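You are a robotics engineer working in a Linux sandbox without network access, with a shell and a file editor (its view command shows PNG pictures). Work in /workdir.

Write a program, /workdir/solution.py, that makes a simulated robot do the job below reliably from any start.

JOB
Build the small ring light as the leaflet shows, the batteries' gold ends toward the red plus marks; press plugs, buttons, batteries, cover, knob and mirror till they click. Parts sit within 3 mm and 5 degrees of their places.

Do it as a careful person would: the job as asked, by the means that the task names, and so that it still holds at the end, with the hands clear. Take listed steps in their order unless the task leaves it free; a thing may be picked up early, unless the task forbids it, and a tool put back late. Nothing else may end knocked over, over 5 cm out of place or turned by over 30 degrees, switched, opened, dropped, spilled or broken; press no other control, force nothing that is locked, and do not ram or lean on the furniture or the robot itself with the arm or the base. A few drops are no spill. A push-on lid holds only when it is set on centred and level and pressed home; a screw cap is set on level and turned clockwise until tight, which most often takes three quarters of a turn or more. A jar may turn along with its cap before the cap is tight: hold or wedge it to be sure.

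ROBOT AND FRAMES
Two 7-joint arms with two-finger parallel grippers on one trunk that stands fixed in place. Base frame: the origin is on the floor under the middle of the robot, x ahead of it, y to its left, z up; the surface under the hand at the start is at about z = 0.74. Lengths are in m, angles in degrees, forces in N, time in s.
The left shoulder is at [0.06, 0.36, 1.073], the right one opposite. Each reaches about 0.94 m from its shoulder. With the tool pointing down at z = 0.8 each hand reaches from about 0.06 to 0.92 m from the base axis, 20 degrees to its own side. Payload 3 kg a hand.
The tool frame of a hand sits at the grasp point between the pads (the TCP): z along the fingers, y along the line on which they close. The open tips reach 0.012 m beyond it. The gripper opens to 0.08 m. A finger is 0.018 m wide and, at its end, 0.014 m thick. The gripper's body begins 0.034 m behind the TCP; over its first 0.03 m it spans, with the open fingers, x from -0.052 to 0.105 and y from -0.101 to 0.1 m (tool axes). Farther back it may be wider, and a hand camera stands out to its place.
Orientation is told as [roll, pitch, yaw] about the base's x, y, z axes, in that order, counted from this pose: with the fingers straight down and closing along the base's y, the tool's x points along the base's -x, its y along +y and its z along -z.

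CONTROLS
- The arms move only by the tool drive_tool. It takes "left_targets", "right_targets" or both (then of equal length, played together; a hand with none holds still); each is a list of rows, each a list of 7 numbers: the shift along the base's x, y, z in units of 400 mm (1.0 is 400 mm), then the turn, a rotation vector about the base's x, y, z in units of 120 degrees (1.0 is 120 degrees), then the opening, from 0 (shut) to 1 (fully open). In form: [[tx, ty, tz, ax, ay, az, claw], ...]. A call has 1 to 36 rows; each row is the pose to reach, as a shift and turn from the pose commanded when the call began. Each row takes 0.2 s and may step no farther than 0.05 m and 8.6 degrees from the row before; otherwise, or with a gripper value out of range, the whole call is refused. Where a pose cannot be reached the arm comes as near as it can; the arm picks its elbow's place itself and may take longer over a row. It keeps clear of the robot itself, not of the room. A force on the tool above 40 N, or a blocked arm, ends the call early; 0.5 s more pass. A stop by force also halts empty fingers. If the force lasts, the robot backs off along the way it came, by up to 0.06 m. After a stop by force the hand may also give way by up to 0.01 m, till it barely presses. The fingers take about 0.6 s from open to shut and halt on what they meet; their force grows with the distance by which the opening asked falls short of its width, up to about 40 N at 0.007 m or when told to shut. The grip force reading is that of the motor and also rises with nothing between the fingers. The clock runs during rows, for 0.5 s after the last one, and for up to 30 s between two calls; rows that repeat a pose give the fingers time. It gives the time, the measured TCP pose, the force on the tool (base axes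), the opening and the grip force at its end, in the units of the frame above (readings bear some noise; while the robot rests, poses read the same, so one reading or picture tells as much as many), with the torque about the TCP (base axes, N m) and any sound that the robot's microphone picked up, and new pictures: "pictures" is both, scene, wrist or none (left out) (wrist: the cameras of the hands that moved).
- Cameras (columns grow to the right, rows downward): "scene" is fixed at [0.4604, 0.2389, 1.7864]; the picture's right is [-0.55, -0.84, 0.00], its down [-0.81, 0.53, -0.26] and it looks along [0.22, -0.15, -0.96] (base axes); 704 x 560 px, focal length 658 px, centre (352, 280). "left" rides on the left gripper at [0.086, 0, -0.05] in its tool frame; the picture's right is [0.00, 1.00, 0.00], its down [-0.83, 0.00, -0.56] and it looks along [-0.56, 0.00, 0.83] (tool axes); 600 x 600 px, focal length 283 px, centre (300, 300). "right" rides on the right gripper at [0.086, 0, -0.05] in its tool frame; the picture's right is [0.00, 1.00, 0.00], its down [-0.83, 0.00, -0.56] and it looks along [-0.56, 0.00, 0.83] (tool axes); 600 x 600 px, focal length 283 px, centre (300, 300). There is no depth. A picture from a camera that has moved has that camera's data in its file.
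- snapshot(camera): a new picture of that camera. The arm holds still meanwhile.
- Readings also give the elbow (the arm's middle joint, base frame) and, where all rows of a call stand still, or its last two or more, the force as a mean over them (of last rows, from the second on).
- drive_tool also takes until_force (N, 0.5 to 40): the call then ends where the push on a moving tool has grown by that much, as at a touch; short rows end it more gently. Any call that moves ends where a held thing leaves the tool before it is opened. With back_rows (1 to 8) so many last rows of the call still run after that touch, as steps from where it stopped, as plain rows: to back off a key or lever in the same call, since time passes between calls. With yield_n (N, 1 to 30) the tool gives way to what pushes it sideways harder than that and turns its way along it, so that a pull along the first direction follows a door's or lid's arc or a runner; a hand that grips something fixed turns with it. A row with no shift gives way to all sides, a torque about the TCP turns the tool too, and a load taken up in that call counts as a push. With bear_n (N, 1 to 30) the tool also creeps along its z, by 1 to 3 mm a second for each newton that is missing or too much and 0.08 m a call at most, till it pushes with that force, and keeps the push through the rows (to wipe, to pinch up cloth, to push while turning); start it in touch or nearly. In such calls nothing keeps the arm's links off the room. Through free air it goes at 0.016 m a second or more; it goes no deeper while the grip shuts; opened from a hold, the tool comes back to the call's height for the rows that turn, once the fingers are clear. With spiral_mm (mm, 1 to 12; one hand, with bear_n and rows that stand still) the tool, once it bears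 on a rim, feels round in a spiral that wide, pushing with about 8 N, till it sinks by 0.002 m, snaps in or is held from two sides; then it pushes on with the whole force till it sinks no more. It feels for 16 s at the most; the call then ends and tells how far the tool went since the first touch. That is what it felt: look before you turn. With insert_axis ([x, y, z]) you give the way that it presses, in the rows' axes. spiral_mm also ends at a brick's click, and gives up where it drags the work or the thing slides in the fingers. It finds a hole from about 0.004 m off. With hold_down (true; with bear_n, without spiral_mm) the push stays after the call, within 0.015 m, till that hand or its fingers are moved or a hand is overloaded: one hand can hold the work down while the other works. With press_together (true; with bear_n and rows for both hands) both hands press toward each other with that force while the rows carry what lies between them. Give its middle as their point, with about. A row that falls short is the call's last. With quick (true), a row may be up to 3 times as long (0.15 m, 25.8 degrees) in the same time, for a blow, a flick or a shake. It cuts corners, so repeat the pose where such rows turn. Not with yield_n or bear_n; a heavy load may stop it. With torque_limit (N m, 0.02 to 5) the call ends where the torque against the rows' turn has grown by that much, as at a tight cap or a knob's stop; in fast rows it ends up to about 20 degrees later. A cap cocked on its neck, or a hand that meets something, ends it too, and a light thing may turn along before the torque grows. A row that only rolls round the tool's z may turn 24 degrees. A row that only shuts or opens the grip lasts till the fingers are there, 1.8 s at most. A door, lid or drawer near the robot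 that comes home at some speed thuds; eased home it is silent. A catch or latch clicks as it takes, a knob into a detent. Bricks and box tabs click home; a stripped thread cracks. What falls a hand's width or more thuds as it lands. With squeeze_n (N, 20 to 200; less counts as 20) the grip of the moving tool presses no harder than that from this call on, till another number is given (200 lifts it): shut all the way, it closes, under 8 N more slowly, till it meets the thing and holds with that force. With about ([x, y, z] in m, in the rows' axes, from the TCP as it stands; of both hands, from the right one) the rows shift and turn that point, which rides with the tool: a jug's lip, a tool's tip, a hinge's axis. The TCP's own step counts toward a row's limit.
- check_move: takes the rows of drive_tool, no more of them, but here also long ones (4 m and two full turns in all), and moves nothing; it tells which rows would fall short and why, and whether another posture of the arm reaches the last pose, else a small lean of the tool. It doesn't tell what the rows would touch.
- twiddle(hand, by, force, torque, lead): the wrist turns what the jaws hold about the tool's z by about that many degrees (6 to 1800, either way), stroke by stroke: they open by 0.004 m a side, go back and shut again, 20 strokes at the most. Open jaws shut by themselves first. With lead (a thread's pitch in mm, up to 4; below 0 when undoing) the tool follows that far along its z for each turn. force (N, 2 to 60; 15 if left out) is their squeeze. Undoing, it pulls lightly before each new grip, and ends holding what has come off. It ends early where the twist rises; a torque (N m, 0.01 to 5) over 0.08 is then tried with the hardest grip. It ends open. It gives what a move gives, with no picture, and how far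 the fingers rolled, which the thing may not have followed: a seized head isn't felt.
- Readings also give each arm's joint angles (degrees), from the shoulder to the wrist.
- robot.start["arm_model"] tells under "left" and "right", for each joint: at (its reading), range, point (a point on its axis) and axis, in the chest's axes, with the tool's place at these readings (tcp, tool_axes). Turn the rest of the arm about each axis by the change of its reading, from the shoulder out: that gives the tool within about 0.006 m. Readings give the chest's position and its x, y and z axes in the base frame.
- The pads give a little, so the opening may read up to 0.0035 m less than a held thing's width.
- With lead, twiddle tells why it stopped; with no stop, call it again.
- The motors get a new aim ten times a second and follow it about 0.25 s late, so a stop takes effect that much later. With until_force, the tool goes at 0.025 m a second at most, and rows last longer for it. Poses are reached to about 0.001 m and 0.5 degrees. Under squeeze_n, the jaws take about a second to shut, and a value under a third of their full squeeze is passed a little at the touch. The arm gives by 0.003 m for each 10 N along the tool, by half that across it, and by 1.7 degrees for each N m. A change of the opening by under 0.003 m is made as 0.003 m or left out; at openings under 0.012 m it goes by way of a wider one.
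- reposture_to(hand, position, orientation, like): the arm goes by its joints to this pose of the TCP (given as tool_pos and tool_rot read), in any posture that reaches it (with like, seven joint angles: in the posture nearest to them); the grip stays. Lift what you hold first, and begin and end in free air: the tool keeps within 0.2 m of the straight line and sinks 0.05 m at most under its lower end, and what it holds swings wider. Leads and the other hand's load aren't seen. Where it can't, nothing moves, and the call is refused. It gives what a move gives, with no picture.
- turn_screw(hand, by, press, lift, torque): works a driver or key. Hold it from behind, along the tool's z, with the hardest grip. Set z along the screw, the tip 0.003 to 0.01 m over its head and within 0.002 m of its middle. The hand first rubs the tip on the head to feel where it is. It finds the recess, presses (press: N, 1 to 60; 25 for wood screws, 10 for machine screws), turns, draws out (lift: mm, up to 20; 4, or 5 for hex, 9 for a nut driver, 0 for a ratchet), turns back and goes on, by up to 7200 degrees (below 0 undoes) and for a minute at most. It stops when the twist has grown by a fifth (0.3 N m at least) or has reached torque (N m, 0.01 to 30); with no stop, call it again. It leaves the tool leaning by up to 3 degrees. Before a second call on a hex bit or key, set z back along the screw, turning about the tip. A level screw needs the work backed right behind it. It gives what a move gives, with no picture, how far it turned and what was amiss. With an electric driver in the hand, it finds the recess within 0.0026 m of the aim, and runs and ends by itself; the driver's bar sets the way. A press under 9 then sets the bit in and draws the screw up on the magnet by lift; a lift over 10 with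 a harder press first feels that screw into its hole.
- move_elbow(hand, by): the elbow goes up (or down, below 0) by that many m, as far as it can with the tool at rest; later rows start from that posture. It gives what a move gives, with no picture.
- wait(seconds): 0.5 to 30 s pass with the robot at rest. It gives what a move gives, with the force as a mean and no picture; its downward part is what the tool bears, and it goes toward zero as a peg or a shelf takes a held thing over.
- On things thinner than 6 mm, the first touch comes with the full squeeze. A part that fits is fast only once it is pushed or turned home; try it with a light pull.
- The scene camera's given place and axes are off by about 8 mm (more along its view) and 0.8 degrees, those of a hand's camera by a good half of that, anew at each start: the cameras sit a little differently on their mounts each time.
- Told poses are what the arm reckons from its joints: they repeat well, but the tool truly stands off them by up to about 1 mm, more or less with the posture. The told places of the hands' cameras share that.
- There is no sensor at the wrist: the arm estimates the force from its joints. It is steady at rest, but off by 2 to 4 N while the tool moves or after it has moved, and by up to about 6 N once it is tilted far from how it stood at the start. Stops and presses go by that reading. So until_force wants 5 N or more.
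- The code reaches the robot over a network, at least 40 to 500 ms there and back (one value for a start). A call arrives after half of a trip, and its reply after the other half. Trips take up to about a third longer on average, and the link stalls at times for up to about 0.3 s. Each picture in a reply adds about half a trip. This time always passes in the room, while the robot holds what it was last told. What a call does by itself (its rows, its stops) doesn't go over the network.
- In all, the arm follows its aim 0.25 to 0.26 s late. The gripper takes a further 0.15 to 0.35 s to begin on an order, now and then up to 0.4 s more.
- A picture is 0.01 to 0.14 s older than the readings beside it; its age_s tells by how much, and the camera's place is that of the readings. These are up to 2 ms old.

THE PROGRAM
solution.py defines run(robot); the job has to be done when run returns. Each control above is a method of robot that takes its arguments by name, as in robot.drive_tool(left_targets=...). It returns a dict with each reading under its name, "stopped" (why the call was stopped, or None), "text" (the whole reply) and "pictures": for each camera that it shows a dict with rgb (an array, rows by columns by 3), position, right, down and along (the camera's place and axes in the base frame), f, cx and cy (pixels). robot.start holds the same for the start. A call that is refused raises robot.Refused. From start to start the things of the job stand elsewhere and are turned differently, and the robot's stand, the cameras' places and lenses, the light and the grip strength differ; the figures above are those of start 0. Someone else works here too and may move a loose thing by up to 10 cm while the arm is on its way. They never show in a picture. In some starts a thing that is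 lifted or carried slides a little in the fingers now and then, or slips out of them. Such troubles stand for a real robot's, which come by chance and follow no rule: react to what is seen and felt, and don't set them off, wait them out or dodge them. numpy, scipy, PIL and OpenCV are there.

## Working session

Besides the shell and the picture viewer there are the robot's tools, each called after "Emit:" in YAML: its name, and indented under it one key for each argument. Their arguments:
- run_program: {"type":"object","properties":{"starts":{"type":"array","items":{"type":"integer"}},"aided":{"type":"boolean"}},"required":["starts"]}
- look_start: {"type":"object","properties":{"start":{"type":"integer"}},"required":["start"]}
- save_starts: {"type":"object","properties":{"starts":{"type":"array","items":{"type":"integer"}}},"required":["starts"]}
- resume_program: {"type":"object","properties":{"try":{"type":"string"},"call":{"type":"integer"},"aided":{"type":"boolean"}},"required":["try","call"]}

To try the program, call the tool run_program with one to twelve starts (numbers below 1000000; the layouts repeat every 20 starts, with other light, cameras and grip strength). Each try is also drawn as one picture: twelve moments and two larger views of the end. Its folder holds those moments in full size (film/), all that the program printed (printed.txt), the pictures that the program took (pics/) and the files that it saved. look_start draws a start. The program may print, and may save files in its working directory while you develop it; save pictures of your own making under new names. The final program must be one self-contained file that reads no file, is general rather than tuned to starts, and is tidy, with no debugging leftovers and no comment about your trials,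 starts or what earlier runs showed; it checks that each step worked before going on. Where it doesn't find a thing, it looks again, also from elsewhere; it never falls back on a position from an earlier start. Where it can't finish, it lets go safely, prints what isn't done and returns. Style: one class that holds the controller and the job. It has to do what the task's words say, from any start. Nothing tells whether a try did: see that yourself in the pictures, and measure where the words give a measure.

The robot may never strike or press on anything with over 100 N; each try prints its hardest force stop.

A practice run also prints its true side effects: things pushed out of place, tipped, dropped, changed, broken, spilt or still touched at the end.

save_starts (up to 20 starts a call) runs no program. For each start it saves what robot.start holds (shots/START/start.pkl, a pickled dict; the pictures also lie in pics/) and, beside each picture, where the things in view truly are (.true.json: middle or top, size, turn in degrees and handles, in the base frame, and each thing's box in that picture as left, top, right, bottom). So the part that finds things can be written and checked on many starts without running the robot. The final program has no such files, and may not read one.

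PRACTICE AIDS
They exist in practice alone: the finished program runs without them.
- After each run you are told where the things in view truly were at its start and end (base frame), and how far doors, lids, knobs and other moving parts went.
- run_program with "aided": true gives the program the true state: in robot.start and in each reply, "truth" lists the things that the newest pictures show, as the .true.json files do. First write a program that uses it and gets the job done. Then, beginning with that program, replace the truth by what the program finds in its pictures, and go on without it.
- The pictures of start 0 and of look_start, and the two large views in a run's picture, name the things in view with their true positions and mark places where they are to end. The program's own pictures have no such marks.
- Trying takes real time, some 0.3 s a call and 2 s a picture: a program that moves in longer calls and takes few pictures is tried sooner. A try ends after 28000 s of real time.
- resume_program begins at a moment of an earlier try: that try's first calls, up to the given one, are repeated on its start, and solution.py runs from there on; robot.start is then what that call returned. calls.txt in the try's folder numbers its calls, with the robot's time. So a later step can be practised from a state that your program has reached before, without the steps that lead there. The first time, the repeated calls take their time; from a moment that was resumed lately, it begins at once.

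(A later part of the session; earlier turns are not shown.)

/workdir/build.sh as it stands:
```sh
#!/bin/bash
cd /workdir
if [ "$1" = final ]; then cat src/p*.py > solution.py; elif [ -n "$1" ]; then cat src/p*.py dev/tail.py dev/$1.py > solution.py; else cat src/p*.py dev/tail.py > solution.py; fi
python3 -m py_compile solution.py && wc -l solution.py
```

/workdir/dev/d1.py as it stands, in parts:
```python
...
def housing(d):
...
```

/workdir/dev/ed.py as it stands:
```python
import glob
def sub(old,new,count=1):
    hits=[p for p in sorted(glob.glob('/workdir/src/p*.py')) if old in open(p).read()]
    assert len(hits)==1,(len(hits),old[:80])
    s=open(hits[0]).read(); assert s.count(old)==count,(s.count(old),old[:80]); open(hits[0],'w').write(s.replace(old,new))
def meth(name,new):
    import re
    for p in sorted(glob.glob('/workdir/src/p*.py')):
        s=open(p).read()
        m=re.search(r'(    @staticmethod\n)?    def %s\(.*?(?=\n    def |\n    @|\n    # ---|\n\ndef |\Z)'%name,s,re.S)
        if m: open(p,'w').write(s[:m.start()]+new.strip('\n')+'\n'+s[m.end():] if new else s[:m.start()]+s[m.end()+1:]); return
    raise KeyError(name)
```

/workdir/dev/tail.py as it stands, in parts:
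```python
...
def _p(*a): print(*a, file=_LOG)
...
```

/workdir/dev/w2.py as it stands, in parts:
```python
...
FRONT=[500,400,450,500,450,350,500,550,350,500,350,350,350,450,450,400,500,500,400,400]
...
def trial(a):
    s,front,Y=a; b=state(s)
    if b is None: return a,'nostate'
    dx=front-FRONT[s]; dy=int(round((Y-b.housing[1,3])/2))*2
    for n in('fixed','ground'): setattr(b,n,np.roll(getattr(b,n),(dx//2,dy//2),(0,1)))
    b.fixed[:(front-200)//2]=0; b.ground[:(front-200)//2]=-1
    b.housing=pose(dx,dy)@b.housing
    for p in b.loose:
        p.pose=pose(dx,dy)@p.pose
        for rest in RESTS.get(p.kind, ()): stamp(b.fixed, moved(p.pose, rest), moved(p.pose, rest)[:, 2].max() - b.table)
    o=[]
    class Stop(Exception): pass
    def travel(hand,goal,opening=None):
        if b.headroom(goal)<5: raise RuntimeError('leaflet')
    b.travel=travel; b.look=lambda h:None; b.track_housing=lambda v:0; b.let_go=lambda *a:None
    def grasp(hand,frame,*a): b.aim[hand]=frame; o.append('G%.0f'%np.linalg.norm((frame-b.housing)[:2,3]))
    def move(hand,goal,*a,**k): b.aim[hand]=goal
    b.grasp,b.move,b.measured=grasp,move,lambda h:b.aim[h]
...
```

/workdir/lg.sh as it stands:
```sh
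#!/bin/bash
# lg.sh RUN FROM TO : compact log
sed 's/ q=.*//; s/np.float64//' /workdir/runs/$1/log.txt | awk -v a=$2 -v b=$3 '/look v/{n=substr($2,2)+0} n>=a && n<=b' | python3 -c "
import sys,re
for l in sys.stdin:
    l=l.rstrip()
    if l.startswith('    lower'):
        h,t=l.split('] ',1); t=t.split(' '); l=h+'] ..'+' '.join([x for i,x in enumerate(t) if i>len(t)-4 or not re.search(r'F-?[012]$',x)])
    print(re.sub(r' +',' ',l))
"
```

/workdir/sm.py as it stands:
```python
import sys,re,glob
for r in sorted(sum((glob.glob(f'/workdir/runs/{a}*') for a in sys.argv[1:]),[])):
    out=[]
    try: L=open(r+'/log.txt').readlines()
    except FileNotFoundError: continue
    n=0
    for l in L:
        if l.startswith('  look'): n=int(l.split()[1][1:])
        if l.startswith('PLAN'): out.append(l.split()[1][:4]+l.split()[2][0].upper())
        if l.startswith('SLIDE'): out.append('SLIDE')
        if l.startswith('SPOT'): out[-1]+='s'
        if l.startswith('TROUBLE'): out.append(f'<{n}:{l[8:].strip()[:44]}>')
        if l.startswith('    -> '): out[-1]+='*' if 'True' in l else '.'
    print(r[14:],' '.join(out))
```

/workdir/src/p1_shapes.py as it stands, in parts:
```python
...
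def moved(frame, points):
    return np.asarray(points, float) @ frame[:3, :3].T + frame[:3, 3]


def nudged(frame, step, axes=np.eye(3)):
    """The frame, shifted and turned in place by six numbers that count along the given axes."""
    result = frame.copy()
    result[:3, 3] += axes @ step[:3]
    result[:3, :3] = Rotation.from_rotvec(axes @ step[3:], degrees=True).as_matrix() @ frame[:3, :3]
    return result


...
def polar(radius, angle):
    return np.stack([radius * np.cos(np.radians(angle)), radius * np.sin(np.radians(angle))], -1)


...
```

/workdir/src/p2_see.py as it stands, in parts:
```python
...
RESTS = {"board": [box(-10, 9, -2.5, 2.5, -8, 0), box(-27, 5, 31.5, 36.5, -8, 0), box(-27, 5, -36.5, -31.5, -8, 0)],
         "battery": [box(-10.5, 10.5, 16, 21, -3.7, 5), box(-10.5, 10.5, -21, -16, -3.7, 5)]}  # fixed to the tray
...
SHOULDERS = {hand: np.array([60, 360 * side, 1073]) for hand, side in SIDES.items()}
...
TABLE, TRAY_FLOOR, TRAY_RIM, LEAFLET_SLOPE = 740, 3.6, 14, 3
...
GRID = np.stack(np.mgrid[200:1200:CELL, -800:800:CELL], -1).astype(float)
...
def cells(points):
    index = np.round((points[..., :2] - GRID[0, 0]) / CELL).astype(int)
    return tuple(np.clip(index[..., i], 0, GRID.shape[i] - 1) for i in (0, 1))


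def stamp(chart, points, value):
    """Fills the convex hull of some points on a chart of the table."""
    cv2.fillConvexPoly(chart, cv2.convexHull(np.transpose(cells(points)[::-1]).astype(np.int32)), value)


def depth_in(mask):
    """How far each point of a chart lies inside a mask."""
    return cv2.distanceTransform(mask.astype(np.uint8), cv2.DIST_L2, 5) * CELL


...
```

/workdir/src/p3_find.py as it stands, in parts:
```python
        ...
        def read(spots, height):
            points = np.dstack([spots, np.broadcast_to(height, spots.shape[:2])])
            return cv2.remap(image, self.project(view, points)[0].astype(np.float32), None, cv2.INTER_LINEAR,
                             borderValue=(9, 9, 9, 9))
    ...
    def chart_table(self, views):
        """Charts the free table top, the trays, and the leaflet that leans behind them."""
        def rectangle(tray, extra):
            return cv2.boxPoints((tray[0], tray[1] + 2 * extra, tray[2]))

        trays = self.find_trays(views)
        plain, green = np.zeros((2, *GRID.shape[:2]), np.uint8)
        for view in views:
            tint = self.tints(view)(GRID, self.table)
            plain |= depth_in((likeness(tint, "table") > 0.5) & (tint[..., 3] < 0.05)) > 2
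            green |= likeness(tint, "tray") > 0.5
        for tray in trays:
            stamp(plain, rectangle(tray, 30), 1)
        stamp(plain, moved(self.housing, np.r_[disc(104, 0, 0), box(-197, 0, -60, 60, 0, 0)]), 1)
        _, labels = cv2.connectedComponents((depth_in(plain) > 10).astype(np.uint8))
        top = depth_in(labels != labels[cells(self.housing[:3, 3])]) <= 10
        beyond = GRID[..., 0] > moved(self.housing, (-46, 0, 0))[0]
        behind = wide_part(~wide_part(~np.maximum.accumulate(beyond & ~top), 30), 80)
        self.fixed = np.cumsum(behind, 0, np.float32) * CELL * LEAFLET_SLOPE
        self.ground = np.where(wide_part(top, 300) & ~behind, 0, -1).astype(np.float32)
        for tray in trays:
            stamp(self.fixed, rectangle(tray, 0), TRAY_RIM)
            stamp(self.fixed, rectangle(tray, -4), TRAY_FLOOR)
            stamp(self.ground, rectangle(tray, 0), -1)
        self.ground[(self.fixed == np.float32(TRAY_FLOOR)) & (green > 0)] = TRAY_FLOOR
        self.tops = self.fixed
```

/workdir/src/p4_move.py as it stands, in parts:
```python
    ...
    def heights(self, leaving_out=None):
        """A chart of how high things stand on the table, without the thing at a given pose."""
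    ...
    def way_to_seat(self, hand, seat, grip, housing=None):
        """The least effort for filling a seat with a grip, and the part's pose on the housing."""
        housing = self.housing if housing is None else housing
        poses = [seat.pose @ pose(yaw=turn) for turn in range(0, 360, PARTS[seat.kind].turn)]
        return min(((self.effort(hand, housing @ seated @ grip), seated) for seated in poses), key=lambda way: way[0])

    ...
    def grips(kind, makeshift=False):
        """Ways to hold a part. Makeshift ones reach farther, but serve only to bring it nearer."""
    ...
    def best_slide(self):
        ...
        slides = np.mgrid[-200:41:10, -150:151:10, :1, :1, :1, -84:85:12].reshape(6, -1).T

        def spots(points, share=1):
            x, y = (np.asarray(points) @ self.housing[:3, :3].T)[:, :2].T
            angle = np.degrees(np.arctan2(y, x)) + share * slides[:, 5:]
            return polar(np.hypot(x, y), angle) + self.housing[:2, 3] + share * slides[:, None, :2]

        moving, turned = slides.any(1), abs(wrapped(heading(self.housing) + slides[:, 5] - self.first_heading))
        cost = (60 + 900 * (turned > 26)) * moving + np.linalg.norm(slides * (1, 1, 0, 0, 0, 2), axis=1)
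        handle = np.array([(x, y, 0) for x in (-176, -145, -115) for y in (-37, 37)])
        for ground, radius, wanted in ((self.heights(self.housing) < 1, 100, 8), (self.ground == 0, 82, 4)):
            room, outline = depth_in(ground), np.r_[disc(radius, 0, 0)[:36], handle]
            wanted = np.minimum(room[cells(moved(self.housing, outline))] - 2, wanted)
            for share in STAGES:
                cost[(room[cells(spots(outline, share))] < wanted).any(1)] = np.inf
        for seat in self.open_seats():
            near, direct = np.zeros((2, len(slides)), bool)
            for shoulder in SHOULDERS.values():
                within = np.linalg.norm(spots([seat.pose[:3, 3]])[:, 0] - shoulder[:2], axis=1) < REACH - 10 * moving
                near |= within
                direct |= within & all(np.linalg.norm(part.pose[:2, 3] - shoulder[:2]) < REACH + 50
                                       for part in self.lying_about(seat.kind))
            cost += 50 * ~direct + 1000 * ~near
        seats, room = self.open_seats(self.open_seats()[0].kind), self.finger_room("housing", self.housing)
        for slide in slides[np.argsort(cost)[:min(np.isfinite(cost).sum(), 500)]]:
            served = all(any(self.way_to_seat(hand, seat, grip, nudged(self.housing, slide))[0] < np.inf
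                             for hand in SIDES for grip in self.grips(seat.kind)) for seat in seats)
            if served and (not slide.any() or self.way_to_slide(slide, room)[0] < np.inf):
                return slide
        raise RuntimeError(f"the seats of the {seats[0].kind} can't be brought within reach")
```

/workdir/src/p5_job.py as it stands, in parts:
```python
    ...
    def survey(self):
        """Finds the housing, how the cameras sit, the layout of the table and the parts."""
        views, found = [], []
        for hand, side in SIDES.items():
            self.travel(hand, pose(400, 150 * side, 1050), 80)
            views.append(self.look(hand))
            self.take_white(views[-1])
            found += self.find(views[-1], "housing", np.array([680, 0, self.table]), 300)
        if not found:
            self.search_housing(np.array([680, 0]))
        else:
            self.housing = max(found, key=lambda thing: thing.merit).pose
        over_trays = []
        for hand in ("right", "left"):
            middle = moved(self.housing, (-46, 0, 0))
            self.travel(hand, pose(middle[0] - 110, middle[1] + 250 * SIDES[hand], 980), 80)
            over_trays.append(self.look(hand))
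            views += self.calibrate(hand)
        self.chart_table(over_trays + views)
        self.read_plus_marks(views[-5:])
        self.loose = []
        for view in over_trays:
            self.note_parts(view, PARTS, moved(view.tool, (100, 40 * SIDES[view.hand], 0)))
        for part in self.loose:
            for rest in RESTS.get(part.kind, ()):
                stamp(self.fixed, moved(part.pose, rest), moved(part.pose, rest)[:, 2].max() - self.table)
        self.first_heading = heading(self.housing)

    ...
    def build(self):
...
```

View /workdir/tmp/v.png

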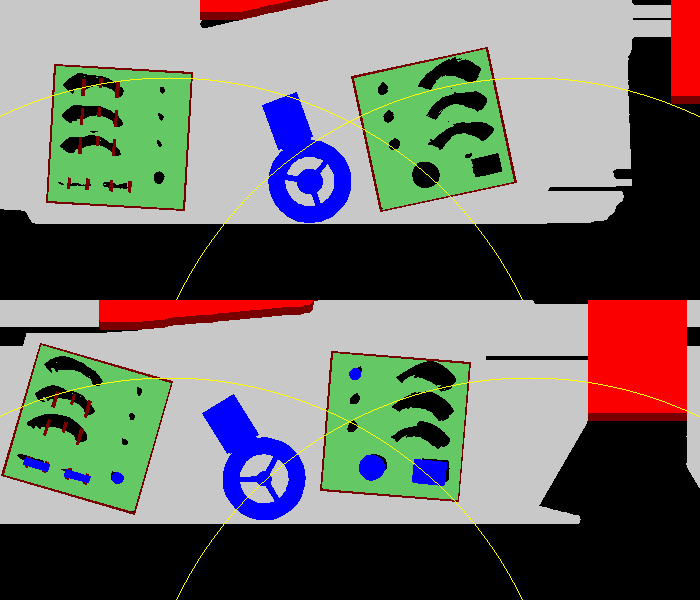

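```bash
cd /workdir/dev; export OMP_NUM_THREADS=1 OPENBLAS_NUM_THREADS=1 MALLOC_MMAP_THRESHOLD_=1000000000 MALLOC_TRIM_THRESHOLD_=2000000000 NP=2; cat > e18.py <<'E'
from ed import *
sub('''(60 + 900 * (turned > 26))''','''(60 + 600 * (turned > 26))''')
sub('''        for part in self.loose:
            for rest in RESTS.get(part.kind, ()):
                stamp(self.fixed, moved(part.pose, rest), moved(part.pose, rest)[:, 2].max() - self.table)
        self.first_heading''','''        self.chart_under_parts()
        self.first_heading''')
sub('''        self.tops = self.fixed

''','''        self.tops = self.fixed

    def chart_under_parts(self):
        """Charts what the parts hide of the trays: their rests, and else the bare floor."""
        for part in self.loose:
            for rest in RESTS.get(part.kind, ()):
                stamp(self.fixed, moved(part.pose, rest), moved(part.pose, rest)[:, 2].max() - self.table)
        hidden = depth_in(self.heights() <= self.fixed) < 14
        self.ground[hidden & (self.fixed == np.float32(TRAY_FLOOR))] = TRAY_FLOOR

''') if False else None
E
python3 e18.py; cat >> ../src/p3_find.py <<'E'

    def chart_under_parts(self):
        """Charts what the parts hide of the trays: their rests, and else the bare floor."""
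        for part in self.loose:
            for rest in RESTS.get(part.kind, ()):
                stamp(self.fixed, moved(part.pose, rest), moved(part.pose, rest)[:, 2].max() - self.table)
        hidden = depth_in(self.heights() <= self.fixed) < 14
        self.ground[hidden & (self.fixed == np.float32(TRAY_FLOOR))] = TRAY_FLOOR
E
python3 - <<'E'
s=open('/workdir/dev/w2.py').read()
a=s.index("        for rest in RESTS"); b=s.index("    o=[]")
s=s[:a]+"    b.chart_under_parts()\n"+s[b:]
s=s.replace("dx=front-FRONT[s]; dy=int(round((Y-b.housing[1,3])/2))*2","front=front or FRONT[s]; dx=front-FRONT[s]; dy=0 if Y is None else int(round((Y-b.housing[1,3])/2))*2")
open('/workdir/dev/w2.py','w').write(s)
E
cd ..; ./build.sh; cd dev; time timeout 570 python3 w2.py "[(10,550,120),(8,550,-40),(11,550,40),(17,550,40)]+[(s,0,None) for s in range(20)]+[(s,500,(-40,40,120,200)[(s+k)%4]) for s in range(20) for k in (1,3)]"
```

```text
1338 solution.py
(10, 550, 120) ok G66t24 dif7> but14> cov>
(8, 550, -40) ok G112t12 G66t-36 boa> plu> G66t12 dif> G66t-36
(11, 550, 40) ok G66t-12 boa> G66t24 G66t-12 dif0> G66t24 G66t24 but14>
(17, 550, 40) ok G66t-12 G112t-60 plu> G112t-24 G66t36 dif> but> mir>
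(0, 0, None) ok G66t-12 dif>
(1, 0, None) ok 
(2, 0, None) ok G66t0
(3, 0, None) ok G112t24
(4, 0, None) ok 
(5, 0, None) ok 
(6, 0, None) ok G112t0 dif> dif> but14>
(7, 0, None) ok G66t24 but7>
(8, 0, None) ok 
(9, 0, None) ok dif> dif> dif> but>
(10, 0, None) ok 
(11, 0, None) ok 
(12, 0, None) ok 
(13, 0, None) ok dif>
(14, 0, None) ok 
(15, 0, None) ok 
(16, 0, None) ok G66t0
(17, 0, None) ok dif> dif>
(18, 0, None) ok dif>
(19, 0, None) ok 
(0, 500, 40) ok G112t-24 dif>
(0, 500, 200) ok G112t-12 dif>
(1, 500, 120) ok dif> cov>
(1, 500, -40) ok G66t12
(2, 500, 200) ok G112t0 dif> dif> but14>
(2, 500, 40) ok G66t-24 dif>
(3, 500, -40) ok G112t24
(3, 500, 120) ok G66t-12 dif>
(4, 500, 40) ok 
(4, 500, 200) ok dif> dif> but7> cov>
(5, 500, 120) ok dif> dif> but>
(5, 500, -40) ok G66t24 boa>
(6, 500, 200) ok G112t0 dif> dif> but7>
(6, 500, 40) ok G112t-24 dif>
(7, 500, -40) ok G66t24
(7, 500, 120) ok G66t0 cov>
(8, 500, 40) ok G66t-24 dif>
(8, 500, 200) ok dif> dif> but14>
(9, 500, 120) ok G66t-24 dif>
(9, 500, -40) ok G66t24 boa>
(10, 500, 200) ok G66t-12 boa>
(10, 500, 40) ok G66t0
(11, 500, -40) ok G66t12 boa>
(11, 500, 120) ok dif> dif> but>
(12, 500, 40) ok G66t-24 dif>
(12, 500, 200) ok dif> dif0>
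(13, 500, 120) ok dif> dif>
(13, 500, -40) ok G66t0 plu>
(14, 500, 200) ok dif>
(14, 500, 40) ok G66t-12 kno>
(15, 500, -40) ok G66t24 boa>
(15, 500, 120) ok dif> dif> but7>
(16, 500, 40) ok G66t0
(16, 500, 200) ok G66t0 dif>
(17, 500, 120) ok dif> dif>
(17, 500, -40) ok G66t24 boa>
(18, 500, 200) ok dif> dif>
(18, 500, 40) ok G66t24
(19, 500, -40) ok G66t12
(19, 500, 120) ok G66t-12
real	5m40.005s
user	11m2.532s
sys	0m5.673s
```

```bash
cd /workdir/dev; export OMP_NUM_THREADS=1 OPENBLAS_NUM_THREADS=1 MALLOC_MMAP_THRESHOLD_=1000000000 MALLOC_TRIM_THRESHOLD_=2000000000 NP=2; cat > e19.py <<'E'
from ed import *
sub('''        for slide in slides[np.argsort(cost)[:min(np.isfinite(cost).sum(), 500)]]:
            served = all(any(self.way_to_seat(hand, seat, grip, nudged(self.housing, slide))[0] < np.inf
                             for hand in SIDES for grip in self.grips(seat.kind)) for seat in seats)
''','''        for enough, slide in product((all, any), slides[np.argsort(cost)[:min(np.isfinite(cost).sum(), 500)]]):
            served = enough(any(self.way_to_seat(hand, seat, grip, nudged(self.housing, slide))[0] < np.inf
                                for hand in SIDES for grip in self.grips(seat.kind)) for seat in seats)
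''')
E
python3 e19.py; cat > short.py <<'E'

# ---- development: emulated far stand
class Short(Dev):
    def survey(self):
        super().survey()
        j = cells(self.housing[:3, 3])[1]; front = GRID[np.argmax(self.ground[:, j] == 0), 0, 0]
        for s in SHOULDERS.values(): s[0] -= int(round((570 - front) / 10) * 10)
        _p("SHIFT", front, SHOULDERS)
    def swivel(self, hand):
        sh = np.array([60, 360 * SIDES[hand], 1073]); elbow = np.multiply(self.reply[hand + "_elbow"], 1000) - sh; d = self.aim[hand][:2, 3] - sh[:2]
        return abs(elbow[:2] @ polar(1, np.degrees(np.arctan2(d[1], d[0])) + 90))
def run(robot):
    Short(robot).build(); _p("END")
E
cd ..; ./build.sh short; cd dev; time timeout 570 python3 w2.py "[(s,570,None) for s in (0,2,3,4,6,7,9,13,14,16,17)]+[(s,600,(-40,40)[s%2]) for s in range(0,20)]"
```

```text
1351 solution.py
(0, 570, None) ok G112t24 boa14> dif> dif> dif7> but> but> but14>
(2, 570, None) FAIL G112t-24 boa7> the seats of the plug can't be brought within reach
(3, 570, None) ok G112t60 boa7> plu14> but7>
(4, 570, None) ok G66t24 boa7> plu14> dif14> but28> cov>
(6, 570, None) FAIL boa14> dif> dif0> dif14> but14> no hand reaches the button
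(7, 570, None) ok G66t60 plu7> dif7> but14>
(9, 570, None) FAIL loop dif> dif> dif> dif> dif>
(13, 570, None) ok G112t60 dif> dif> but> but14> mir>
(14, 570, None) ok G66t60 dif0> but7> cov>
(16, 570, None) FAIL loop dif0> dif0> dif0> dif0> dif0>
(17, 570, None) ok G66t36 boa14> plu7> dif> dif> but> but> but14>
(0, 600, -40) FAIL G112t-60 boa> there is no free spot for the board
(1, 600, 40) FAIL loop boa> boa> boa> boa> boa>
(2, 600, -40) FAIL loop boa> boa> boa> boa> boa>
(3, 600, 40) FAIL G112t60 there is no free spot for the board
(4, 600, -40) FAIL G66t-36 there is no free spot for the board
(5, 600, 40) FAIL G112t72 there is no free spot for the board
(6, 600, -40) FAIL G112t-72 boa7> there is no free spot for the board
(7, 600, 40) ok G66t36 boa7> plu14> dif14> but14> but28> cov> cov!13
real	9m30.013s
user	0m0.483s
sys	0m0.130s
```

Emit:
run_program:
  starts: [220,223,224,227,233,237]

```text
start 220: the program ran to its end; ended at 1070 s after 737 calls; force stops 0; side effects: none; picture: runs/025_start220/film.png
truly, at the start (base frame, m): ring light housing middle [0.739, 0.167, 0.753], turned -96.0 degrees; curved lamp board middle [0.786, 0.475, 0.757], turned -95.0 degrees; curved diffuser middle [0.771, -0.207, 0.75], turned -87.0 degrees; curved lamp board middle [0.729, 0.481, 0.757], turned -95.0 degrees; curved diffuser middle [0.713, -0.21, 0.75], turned -87.0 degrees; curved lamp board middle [0.671, 0.486, 0.757], turned -95.0 degrees; curved diffuser middle [0.655, -0.212, 0.75], turned -87.0 degrees; link plug middle [0.776, 0.346, 0.748], turned -95.0 degrees; lock button middle [0.766, -0.077, 0.749], turned -87.0 degrees; link plug middle [0.724, 0.351, 0.748], turned -95.0 degrees; lock button middle [0.711, -0.079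, 0.749], turned -87.0 degrees; link plug middle [0.672, 0.355, 0.748], turned -95.0 degrees; lock button middle [0.656, -0.082, 0.749], turned -87.0 degrees; blue battery middle [0.598, 0.526, 0.755], turned -95.0 degrees; blue battery middle [0.59, 0.441, 0.755], turned -95.0 degrees; battery cover middle [0.59, -0.249, 0.749], turned -87.0 degrees
truly, at the end (base frame, m): ring light housing middle [0.637, 0.175, 0.753], turned -72.0 degrees; curved diffuser middle [0.722, 0.153, 0.754], turned -132.0 degrees; curved diffuser middle [0.63, 0.173, 0.754], turned 108.0 degrees; curved diffuser middle [0.694, 0.242, 0.754], turned -12.0 degrees; link plug middle [0.745, 0.209, 0.752], turned -100.0 degrees; lock button middle [0.667, 0.125, 0.766], turned -54.0 degrees; link plug middle [0.667, 0.125, 0.753], turned 162.0 degrees; lock button middle [0.745, 0.209, 0.766], turned -53.0 degrees; link plug middle [0.633, 0.233, 0.752], turned -138.0 degrees; lock button middle [0.633, 0.233, 0.766], turned -69.0 degrees; blue battery middle [0.566, 0.152, 0.757], turned -72.0 degrees; battery cover middle [0.575, 0.155, 0.764], turned -73.0 degrees; dimmer knob middle [0.533, 0.142, 0.757], turned -79.0 degrees; small round mirror middle [0.682, 0.189, 0.757], turned -55.0 degrees; left ring light part tray middle [0.691, 0.442, 0.746], turned -96.0 degrees; right ring light part tray middle [0.676, -0.169, 0.746], turned -87.0 degrees
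The ring light is built.

start 223: the program ran to its end; ended at 1888 s after 865 calls; force stops 0; side effects: none; picture: runs/025_start223/film.png
truly, at the start (base frame, m): ring light housing middle [0.711, 0.003, 0.753], turned -73.0 degrees; curved lamp board middle [0.78, 0.372, 0.757], turned -84.0 degrees; curved diffuser middle [0.755, -0.345, 0.75], turned -95.0 degrees; curved lamp board middle [0.722, 0.366, 0.757], turned -84.0 degrees; curved diffuser middle [0.698, -0.34, 0.75], turned -95.0 degrees; curved lamp board middle [0.664, 0.359, 0.757], turned -84.0 degrees; curved diffuser middle [0.64, -0.335, 0.75], turned -95.0 degrees; link plug middle [0.796, 0.243, 0.748], turned -84.0 degrees; lock button middle [0.768, -0.216, 0.749], turned -95.0 degrees; link plug middle [0.744, 0.237, 0.748], turned -84.0 degrees; lock button middle [0.714, -0.211, 0.749], turned -95.0 degrees; link plug middle [0.693, 0.231, 0.748], turned -84.0 degrees; lock button middle [0.659, -0.207, 0.749], turned -95.0 degrees; blue battery middle [0.585, 0.383, 0.755], turned -84.0 degrees; blue battery middle [0.595, 0.299, 0.755], turned -84.0 degrees; battery cover middle [0.57, -0.363, 0.749], turned -95.0 degrees
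truly, at the end (base frame, m): ring light housing middle [0.585, -0.009, 0.753], turned -12.0 degrees; curved lamp board middle [0.762, 0.064, 0.745], turned -60.0 degrees; curved diffuser middle [0.755, -0.345, 0.75], turned -95.0 degrees; curved lamp board middle [0.583, -0.017, 0.75], turned 168.0 degrees; curved diffuser middle [0.698, -0.34, 0.75], turned -95.0 degrees; curved lamp board middle [0.646, 0.053, 0.75], turned -72.0 degrees; curved diffuser middle [0.64, -0.335, 0.75], turned -95.0 degrees; link plug middle [0.796, 0.243, 0.748], turned -84.0 degrees; lock button middle [0.768, -0.216, 0.749], turned -95.0 degrees; link plug middle [0.744, 0.237, 0.748], turned -84.0 degrees; lock button middle [0.714, -0.211, 0.749], turned -95.0 degrees; link plug middle [0.693, 0.231, 0.748], turned -84.0 degrees; lock button middle [0.659, -0.207, 0.749], turned -95.0 degrees; blue battery middle [0.585, 0.383, 0.755], turned -84.0 degrees; blue battery middle [0.595, 0.299, 0.755], turned -84.0 degrees; battery cover middle [0.57, -0.363, 0.749], turned -95.0 degrees
T: the board was not where it had been
T: a board is nowhere to be seen
T: the board was not where it had been
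T: a board is nowhere to be seen
T: a board is nowhere to be seen
T: a board is nowhere to be seen
T: a board is nowhere to be seen
T: a board is nowhere to be seen
T: a board is nowhere to be seen
T: a board is nowhere to be seen
T: a board is nowhere to be seen
T: a board is nowhere to be seen
T: a board is nowhere to be seen
T: a board is nowhere to be seen
T: a board is nowhere to be seen
T: a board is nowhere to be seen
T: a board is nowhere to be seen
T: a board is nowhere to be seen
T: a board is nowhere to be seen
T: a board is nowhere to be seen
T: a board is nowhere to be seen
T: a board is nowhere to be seen
Not done: board, plug, plug, plug, diffuser, diffuser, diffuser, button, button, button, battery, battery, mirror, knob, cover.

start 224: the program ran to its end; ended at 1009 s after 692 calls; force stops 0; side effects: none; picture: runs/025_start224/film.png
truly, at the start (base frame, m): ring light housing middle [0.652, 0.096, 0.753], turned 82.0 degrees; curved lamp board middle [0.716, 0.451, 0.757], turned -79.0 degrees; curved diffuser middle [0.748, -0.232, 0.75], turned -85.0 degrees; curved lamp board middle [0.66, 0.44, 0.757], turned -79.0 degrees; curved diffuser middle [0.69, -0.237, 0.75], turned -85.0 degrees; curved lamp board middle [0.603, 0.428, 0.757], turned -79.0 degrees; curved diffuser middle [0.633, -0.243, 0.75], turned -85.0 degrees; link plug middle [0.744, 0.324, 0.748], turned -79.0 degrees; lock button middle [0.738, -0.102, 0.749], turned -85.0 degrees; link plug middle [0.693, 0.314, 0.748], turned -79.0 degrees; lock button middle [0.683, -0.107, 0.749], turned -85.0 degrees; link plug middle [0.642, 0.304, 0.748], turned -79.0 degrees; lock button middle [0.628, -0.112, 0.749], turned -85.0 degrees; blue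 battery middle [0.522, 0.446, 0.755], turned -79.0 degrees; blue battery middle [0.538, 0.362, 0.755], turned -79.0 degrees; battery cover middle [0.569, -0.282, 0.749], turned -85.0 degrees
truly, at the end (base frame, m): ring light housing middle [0.577, 0.124, 0.753], turned 107.0 degrees; curved lamp board middle [0.493, 0.148, 0.75], turned 47.0 degrees; curved diffuser middle [0.584, 0.126, 0.754], turned -73.0 degrees; curved diffuser middle [0.493, 0.148, 0.754], turned 47.0 degrees; curved lamp board middle [0.521, 0.058, 0.75], turned 167.0 degrees; curved diffuser middle [0.52, 0.058, 0.754], turned 167.0 degrees; link plug middle [0.547, 0.175, 0.753], turned -175.0 degrees; lock button middle [0.547, 0.175, 0.766], turned 173.0 degrees; lock button middle [0.469, 0.091, 0.766], turned -53.0 degrees; link plug middle [0.581, 0.066, 0.753], turned -115.0 degrees; lock button middle [0.581, 0.066, 0.766], turned -53.0 degrees; blue battery middle [0.649, 0.146, 0.757], turned 107.0 degrees; blue battery middle [0.631, 0.141, 0.757], turned 107.0 degrees; battery cover middle [0.64, 0.144, 0.764], turned 107.0 degrees; dimmer knob middle [0.682, 0.157, 0.757], turned -62.0 degrees; small round mirror middle [0.533, 0.111, 0.757], turned -53.0 degrees
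T: the board was not where it had been
The ring light is built.

start 227: the program ran to its end; ended at 1055 s after 639 calls; force stops 0; side effects: none; picture: runs/025_start227/film.png
truly, at the start (base frame, m): ring light housing middle [0.758, -0.039, 0.753], turned 97.0 degrees; curved lamp board middle [0.846, 0.295, 0.757], turned -106.0 degrees; curved diffuser middle [0.836, -0.387, 0.75], turned -95.0 degrees; curved lamp board middle [0.79, 0.311, 0.757], turned -106.0 degrees; curved diffuser middle [0.778, -0.382, 0.75], turned -95.0 degrees; curved lamp board middle [0.734, 0.327, 0.757], turned -106.0 degrees; curved diffuser middle [0.72, -0.378, 0.75], turned -95.0 degrees; link plug middle [0.812, 0.169, 0.748], turned -106.0 degrees; lock button middle [0.848, -0.258, 0.749], turned -95.0 degrees; link plug middle [0.762, 0.184, 0.748], turned -106.0 degrees; lock button middle [0.794, -0.253, 0.749], turned -95.0 degrees; link plug middle [0.712, 0.198, 0.748], turned -106.0 degrees; lock button middle [0.739, -0.249, 0.749], turned -95.0 degrees; blue battery middle [0.67, 0.38, 0.755], turned -106.0 degrees; blue battery middle [0.647, 0.298, 0.755], turned -106.0 degrees; battery cover middle [0.651, -0.405, 0.749], turned -95.0 degrees
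truly, at the end (base frame, m): ring light housing middle [0.654, 0.008, 0.753], turned 157.0 degrees; curved lamp board middle [0.669, -0.078, 0.75], turned -143.0 degrees; curved diffuser middle [0.657, 0.015, 0.754], turned -23.0 degrees; curved diffuser middle [0.583, -0.042, 0.754], turned 97.0 degrees; curved diffuser middle [0.669, -0.078, 0.754], turned -143.0 degrees; link plug middle [0.611, -0.096, 0.752], turned -87.0 degrees; lock button middle [0.597, 0.018, 0.766], turned -56.0 degrees; link plug middle [0.597, 0.018, 0.753], turned -144.0 degrees; lock button middle [0.702, -0.027, 0.766], turned -73.0 degrees; lock button middle [0.611, -0.096, 0.766], turned -73.0 degrees; blue battery middle [0.683, 0.076, 0.757], turned 156.0 degrees; blue battery middle [0.676, 0.06, 0.757], turned 157.0 degrees; battery cover middle [0.68, 0.068, 0.764], turned -23.0 degrees; dimmer knob middle [0.697, 0.109, 0.757], turned -24.0 degrees; small round mirror middle [0.636, -0.035, 0.757], turned -58.0 degrees; right ring light part tray middle [0.747, -0.338, 0.746], turned -95.0 degrees
The ring light is built.

start 233: the program ran to its end; ended at 293 s after 135 calls; force stops 0; side effects: none; picture: runs/025_start233/film.png
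truly, at the start (base frame, m): ring light housing middle [0.62, 0.047, 0.753], turned -93.0 degrees; curved lamp board middle [0.729, 0.372, 0.757], turned -96.0 degrees; curved diffuser middle [0.713, -0.264, 0.75], turned -91.0 degrees; curved lamp board middle [0.672, 0.377, 0.757], turned -96.0 degrees; curved diffuser middle [0.655, -0.263, 0.75], turned -91.0 degrees; curved lamp board middle [0.614, 0.383, 0.757], turned -96.0 degrees; curved diffuser middle [0.597, -0.261, 0.75], turned -91.0 degrees; link plug middle [0.718, 0.242, 0.748], turned -96.0 degrees; lock button middle [0.718, -0.134, 0.749], turned -91.0 degrees; link plug middle [0.667, 0.247, 0.748], turned -96.0 degrees; lock button middle [0.663, -0.133, 0.749], turned -91.0 degrees; link plug middle [0.615, 0.252, 0.748], turned -96.0 degrees; lock button middle [0.608, -0.131, 0.749], turned -91.0 degrees; blue battery middle [0.541, 0.423, 0.755], turned -96.0 degrees; blue battery middle [0.533, 0.339, 0.755], turned -96.0 degrees; battery cover middle [0.529, -0.292, 0.749], turned -91.0 degrees
truly, at the end (base frame, m): ring light housing middle [0.583, 0.051, 0.753], turned -46.0 degrees; curved lamp board middle [0.729, 0.372, 0.757], turned -96.0 degrees; curved diffuser middle [0.713, -0.264, 0.75], turned -91.0 degrees; curved lamp board middle [0.602, 0.136, 0.75], turned 15.0 degrees; curved diffuser middle [0.655, -0.263, 0.75], turned -91.0 degrees; curved lamp board middle [0.577, 0.045, 0.75], turned 134.0 degrees; curved diffuser middle [0.597, -0.261, 0.75], turned -91.0 degrees; link plug middle [0.718, 0.242, 0.748], turned -96.0 degrees; lock button middle [0.718, -0.134, 0.749], turned -91.0 degrees; link plug middle [0.667, 0.247, 0.748], turned -96.0 degrees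; lock button middle [0.663, -0.133, 0.749], turned -91.0 degrees; link plug middle [0.615, 0.252, 0.748], turned -96.0 degrees; lock button middle [0.608, -0.131, 0.749], turned -91.0 degrees; blue battery middle [0.541, 0.423, 0.755], turned -96.0 degrees; blue battery middle [0.533, 0.339, 0.755], turned -96.0 degrees; battery cover middle [0.529, -0.292, 0.749], turned -91.0 degrees
T: the seats of the board can't be brought within reach
T: the seats of the board can't be brought within reach
T: the seats of the board can't be brought within reach
T: the seats of the board can't be brought within reach
T: the seats of the board can't be brought within reach
T: the seats of the board can't be brought within reach
T: the seats of the board can't be brought within reach
T: the seats of the board can't be brought within reach
T: the seats of the board can't be brought within reach
T: the seats of the board can't be brought within reach
T: the seats of the board can't be brought within reach
T: the seats of the board can't be brought within reach
T: the seats of the board can't be brought within reach
T: the seats of the board can't be brought within reach
T: the seats of the board can't be brought within reach
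T: the seats of the board can't be brought within reach
T: the seats of the board can't be brought within reach
T: the seats of the board can't be brought within reach
T: the seats of the board can't be brought within reach
T: the seats of the board can't be brought within reach
T: the seats of the board can't be brought within reach
T: the seats of the board can't be brought within reach
T: the seats of the board can't be brought within reach
T: the seats of the board can't be brought within reach
Not done: board, plug, plug, plug, diffuser, diffuser, diffuser, button, button, button, battery, battery, mirror, knob, cover.

start 237: the program ran to its end; ended at 887 s after 654 calls; force stops 0; side effects: none; picture: runs/025_start237/film.png
truly, at the start (base frame, m): ring light housing middle [0.671, 0.112, 0.753], turned -82.0 degrees; curved lamp board middle [0.78, 0.42, 0.757], turned -92.0 degrees; curved diffuser middle [0.747, -0.224, 0.75], turned -91.0 degrees; curved lamp board middle [0.722, 0.421, 0.757], turned -92.0 degrees; curved diffuser middle [0.689, -0.223, 0.75], turned -91.0 degrees; curved lamp board middle [0.664, 0.423, 0.757], turned -92.0 degrees; curved diffuser middle [0.631, -0.223, 0.75], turned -91.0 degrees; link plug middle [0.778, 0.29, 0.748], turned -92.0 degrees; lock button middle [0.75, -0.094, 0.749], turned -91.0 degrees; link plug middle [0.726, 0.291, 0.748], turned -92.0 degrees; lock button middle [0.695, -0.093, 0.749], turned -91.0 degrees; link plug middle [0.674, 0.293, 0.748], turned -92.0 degrees; lock button middle [0.64, -0.093, 0.749], turned -91.0 degrees; blue battery middle [0.589, 0.458, 0.755], turned -92.0 degrees; blue battery middle [0.587, 0.373, 0.755], turned -92.0 degrees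; battery cover middle [0.563, -0.255, 0.749], turned -91.0 degrees
truly, at the end (base frame, m): ring light housing middle [0.617, 0.098, 0.753], turned -48.0 degrees; curved diffuser middle [0.702, 0.112, 0.754], turned -108.0 degrees; curved diffuser middle [0.64, 0.182, 0.754], turned 12.0 degrees; curved diffuser middle [0.61, 0.093, 0.754], turned 132.0 degrees; link plug middle [0.7, 0.173, 0.752], turned -50.0 degrees; lock button middle [0.665, 0.064, 0.766], turned -63.0 degrees; link plug middle [0.665, 0.064, 0.752], turned -169.0 degrees; lock button middle [0.588, 0.149, 0.766], turned -63.0 degrees; lock button middle [0.7, 0.173, 0.766], turned -63.0 degrees; blue battery middle [0.561, 0.048, 0.757], turned -47.0 degrees; battery cover middle [0.568, 0.054, 0.764], turned -48.0 degrees; dimmer knob middle [0.536, 0.024, 0.757], turned -49.0 degrees; small round mirror middle [0.651, 0.129, 0.757], turned -63.0 degrees; left ring light part tray middle [0.686, 0.38, 0.746], turned -92.0 degrees; right ring light part tray middle [0.654, -0.181, 0.746], turned -91.0 degrees
The ring light is built.
```

```bash
cd /workdir; python3 sm.py 025 | cut -c1-260; ./lg.sh 025_start223 15 40 | cut -c1-170; echo; ./lg.sh 025_start233 15 40 | cut -c1-150 | grep -v "look\|refit" | head -20
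```

```text
025_start220 SLIDE boarL...... boarL. boarLs. boarL. plugL* plugL* plugL* diffRs. diffL. diffRs. diffL. diffRs. diffL. buttRs. buttL...* buttRs. buttL* buttRs. buttL* battL* battL.* mirrL* knobL* coveR*
025_start223 SLIDE boarL. boarL. boarLs. boarL <29:the board was not where it had been advance>> <41:a board is nowhere to be seen advance>search> boarL <45:the board was not where it had been advance>> <57:a board is nowhere to be seen advance>search> <69:a b
025_start224 SLIDE boarL. boarL. boarLs. boarR <39:the board was not where it had been advance>> boarR boarR. plugL* plugL* plugLs. plugL* diffR. diffR. diffRs. diffL. buttR* buttR* buttRs. buttL* battL* battL.* mirrR* knobL* coveRs. coveL*
025_start227 SLIDE boarL. boarL. boarLs. boarR. plugL* plugL* plugLs. plugR* diffR. diffR. diffRs. diffL. buttR* buttR* buttRs. buttL...* battL* battL.* mirrR* knobL* coveR*
025_start233 SLIDE boarL. boarL. <34:the seats of the board can't be brought with> <34:the seats of the board can't be brought with> <34:the seats of the board can't be brought with> <34:the seats of the board can't be brought with> <34:the seats of the board 
025_start237 SLIDE boarL. boarL. boarLs. boarL. plugL* plugL* plugLs. plugL* diffR. diffRs. diffL. diffRs. diffL. buttR* buttRs. buttL* buttRs. buttL* battL* battL.* mirrL* knobL* coveR*
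 look v015 right [648.9 -16.1 802.4 y17.3 s0.3] t=87.7 from bring_housing_near
 refit housing in track_housing [755.4 17.3 740.5 y17.4 s0.0] step [ 0.45 -0.01 0.59 -0. -0. -0.09] sup 0.96
 grasp off [0.98 0.4 0.4 ] gap 58.7 F [ 1.3 1.8 -0.4] grip 34.0
 look v016 right [570.8 -71.6 802.4 y77.5 s0.2] t=104.6 from bring_housing_near
 refit housing in track_housing [595.2 36.6 740.3 y77.4 s0.0] step [-0.35 -1.21 0.41 -0. -0. -0.04] sup 0.94
PLAN board left cost 0.5 at [676.3 360.3 768.0 y6.6 s0.0] makeshift False cpu 0.1
 park right swivel 74 -> 11
 look v017 left [662.3 404.4 801.6 y6.9 s0.5] t=112.2 from pick
 look v018 left [675.6 359.8 801.9 y6.9 s0.5] t=114.7 from pick
 refit board in track_part [675.9 360.1 751.4 y6.6 s0.0] step [-0.41 -0.15 -0.14 -0. -0. -0.05] sup 0.92
 grasp off [ 0.06 -0.4 0.14] gap 14.7 F [-1.6 -0.7 0. ] grip 33.5
 look v019 left [658.2 56.0 802.1 y17.7 s0.4] t=124.4 from place
 refit board in track_held [658.2 55.9 785.3 y17.5 s0.3] step [-0.06 -0.03 -0.27 0.09 0.05 -0.21] sup 0.88
 refit housing in track_housing [595.1 36.4 739.6 y77.3 s0.0] step [-0.04 -0.15 -0.29 -0. -0. -0.07] sup 0.84
 lower [658.2 56.1 761.2 y17.5 s0.1] ..-0.1(0.4,-0.1)F2 -0.2(0.3,-0.1)F6 -0.1(-1.4,0.3)F1
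 -> False -0.2 gap 14.7
 look v020 left [657.4 56.8 801.6 y17.7 s0.3] t=144.3 from lies_in
 fit housing [594.8 36.6 739.4 y77.4 s0.0] step [-0.32 0.16 -0.18 -0. -0. 0.15] sup 0.84
 fit board [657.2 56.4 744.2 y17.8 s0.3] step [-0.58 0.01 -0.04 0.18 0.18 0.31] sup 0.68
PLAN board left cost 1.1 at [733.8 366.9 768.1 y6.7 s0.0] makeshift False cpu 0.1
 look v021 left [720.6 411.9 801.4 y6.9 s0.3] t=149.0 from pick
 look v022 left [733.6 367.0 802.3 y6.9 s0.3] t=151.4 from pick
 refit board in track_part [733.6 366.9 751.5 y6.6 s0.0] step [-0.25 0.05 -0.08 0. -0. -0.07] sup 0.91
 grasp off [-0.09 -0.08 0.13] gap 15.0 F [-0.4 -0.2 0.4] grip 33.7
 look v023 left [579.9 -28.0 801.7 y-102.2 s0.2] t=162.7 from place
 refit board in track_held [580.0 -27.8 785.2 y-102.8 s0.7] step [-0.16 0.03 0.02 0.69 -0.18 -0.57] sup 0.96
 refit housing in track_housing [594.2 36.3 739.9 y77.6 s0.0] step [-0.94 -0.17 -0.04 0. -0. 0.32] sup 0.79
 lower [580.2 -28.4 761.1 y-101.8 s0.7] ..-0.3(0.1,0.0)F3 -0.3(0.2,0.0)F6 -0.1(0.2,0.0)F1
 -> False -0.3 gap 15.0
 look v024 left [579.9 -28.6 801.9 y-101.8 s0.9] t=183.2 from lies_in
 fit housing [594.4 36.2 739.7 y77.6 s0.0] step [ 0.17 -0.08 -0.18 0. 0. -0.04] sup 0.81
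 fit board [580.1 -28.4 744.5 y-102.1 s0.3] step [-0.12 -0.11 0.02 -0.18 0.23 0.34] sup 0.73
PLAN board left cost 41.8 at [791.6 373.5 768.8 y6.7 s7.0] makeshift True cpu 0.1
 park left swivel 70 -> 12
 look v025 left [777.8 418.4 804.0 y6.7 s6.6] t=192.2 from pick
 look v026 left [791.6 373.0 804.2 y6.7 s6.6] t=194.6 from pick
 refit board in track_part [791.3 373.3 751.1 y6.6 s0.0] step [-0.26 -0.09 -0.4 -0. -0. -0.09] sup 0.90
 grasp off [ 0.29 -0.35 0.27] gap 14.7 F [-0.6 0.1 0.6] grip 33.9
SPOT [720.0 100.0 739.9 y30.0 s0.0] hand [720.0 100.0 757.2 y30.0 s7.0] cpu 5.6
 look v027 left [719.7 99.5 804.0 y30.1 s6.7] t=208.2 from set_down
 refit board in track_held [719.4 99.3 786.5 y30.0 s0.3] step [-0.25 -0.04 -0.14 0.1 -0.44 -0.07] sup 0.73
 lower [720.3 100.2 757.4 y30.1 s6.6] ..-0.7(-0.1,0.3)F0 -0.7(0.0,0.2)F3 -0.7(0.0,0.2)F-0
 -> False -0.7 gap 14.7
PLAN board left cost 2.2 at [720.0 100.0 756.4 y-150.0 s0.0] makeshift False cpu 0.1
 look v028 left [689.1 139.0 802.3 y-149.9 s0.2] t=229.8 from pick
 park left swivel 90 -> 12
 look v029 left [720.0 100.8 802.7 y-149.7 s0.5] t=240.9 from pick
 refit board in track_part [719.9 101.3 739.8 y30.1 s0.0] step [ 0.54 1.23 -0.15 0. -0. 0.12] sup 0.23
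TROUBLE the board was not where it had been advance>pick>track_part
 look v030 left [676.7 115.4 910.3 y-19.4 s0.2] t=248.6 from look_at
 look v031 left [678.6 80.3 910.4 y25.5 s0.3] t=254.0 from look_at
 look v032 left [715.6 109.1 850.2 y-64.2 s0.3] t=260.8 from look_at
 look v033 left [487.8 293.4 979.9 y-7.5 s0.3] t=266.6 from look_at
 park left swivel 10 -> 11
 look v034 right [498.9 -53.5 979.8 y31.4 s0.5] t=274.4 from look_at
 look v035 right [486.7 -307.4 979.7 y6.2 s0.3] t=279.4 from look_at
 park right swivel 7 -> 12
 look v036 left [460.1 286.7 889.3 y-8.7 s0.2] t=286.1 from look_at
 park left swivel 3 -> 10
 look v037 right [466.2 -27.7 889.5 y35.0 s0.3] t=294.1 from look_at
 look v038 right [460.4 -302.3 889.6 y7.4 s0.2] t=299.4 from look_at
 park right swivel 3 -> 13
 look v039 left [620.0 285.0 890.1 y-6.6 s0.4] t=306.9 from look_at
 park left swivel 9 -> 10
 look v040 right [623.8 -24.3 890.2 y27.7 s0.5] t=316.7 from look_at

 park left swivel 9 -> 10
 park right swivel 5 -> 8
 park left swivel 22 -> 11
 park right swivel 2 -> 9
 find board [740.9 370.1 751.8 y-5.5 s0.0] 1.62
SLIDE [665.6 43.6 740.1 y-3.3 s0.0] [-50 40 0 0 0 48] cpu 1.0
 grasp off [-0.6 0.6 0.47] gap 58.8 F [ 1.2 0.6 -1.4] grip 39.5
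PLAN board left cost 1.3 at [625.2 381.7 768.3 y-5.8 s0.0] makeshift False cpu 0.2
 grasp off [-0.63 0.52 0.22] gap 14.8 F [1.8 0.8 1.6] grip 39.5
 lower [569.2 37.6 761.4 y-135.3 s0.5] ..0.6(-0.0,0.1)F2 0.2(0.2,-0.0)F6 0.3(0.2,-0.0)F3
 -> False 0.2 gap 14.8
 fit housing [615.5 83.6 740.1 y44.6 s0.0] step [-0. 0.12 0.21 -0. 0. -0.03] sup 0.84
 fit board [568.5 37.0 745.0 y-135.6 s0.4] step [-0.05 -0.23 0.1 -0.15 0.4 -0.23] sup 0.74
PLAN board left cost 2.7 at [683.0 376.0 768.3 y174.5 s0.0] makeshift False cpu 0.2
 park left swivel 86 -> 12
 grasp off [0.66 0.02 0.2 ] gap 14.8 F [2.3 0.6 0.5] grip 39.6
 lower [599.2 147.4 761.8 y-75.4 s0.1] ..-0.1(0.6,-0.1)F1 -0.2(0.6,-0.1)F4 -0.2(-0.5,-0.4)F1
 -> False -0.2 gap 14.8
 fit housing [615.5 83.4 740.2 y44.6 s0.0] step [-0.42 -0.27 -0.42 -0. 0. -0.07] sup 0.90
 fit board [598.0 146.8 744.5 y104.9 s0.1] step [-0.84 -0.48 -0.47 0.08 0.05 0.29] sup 0.77
```

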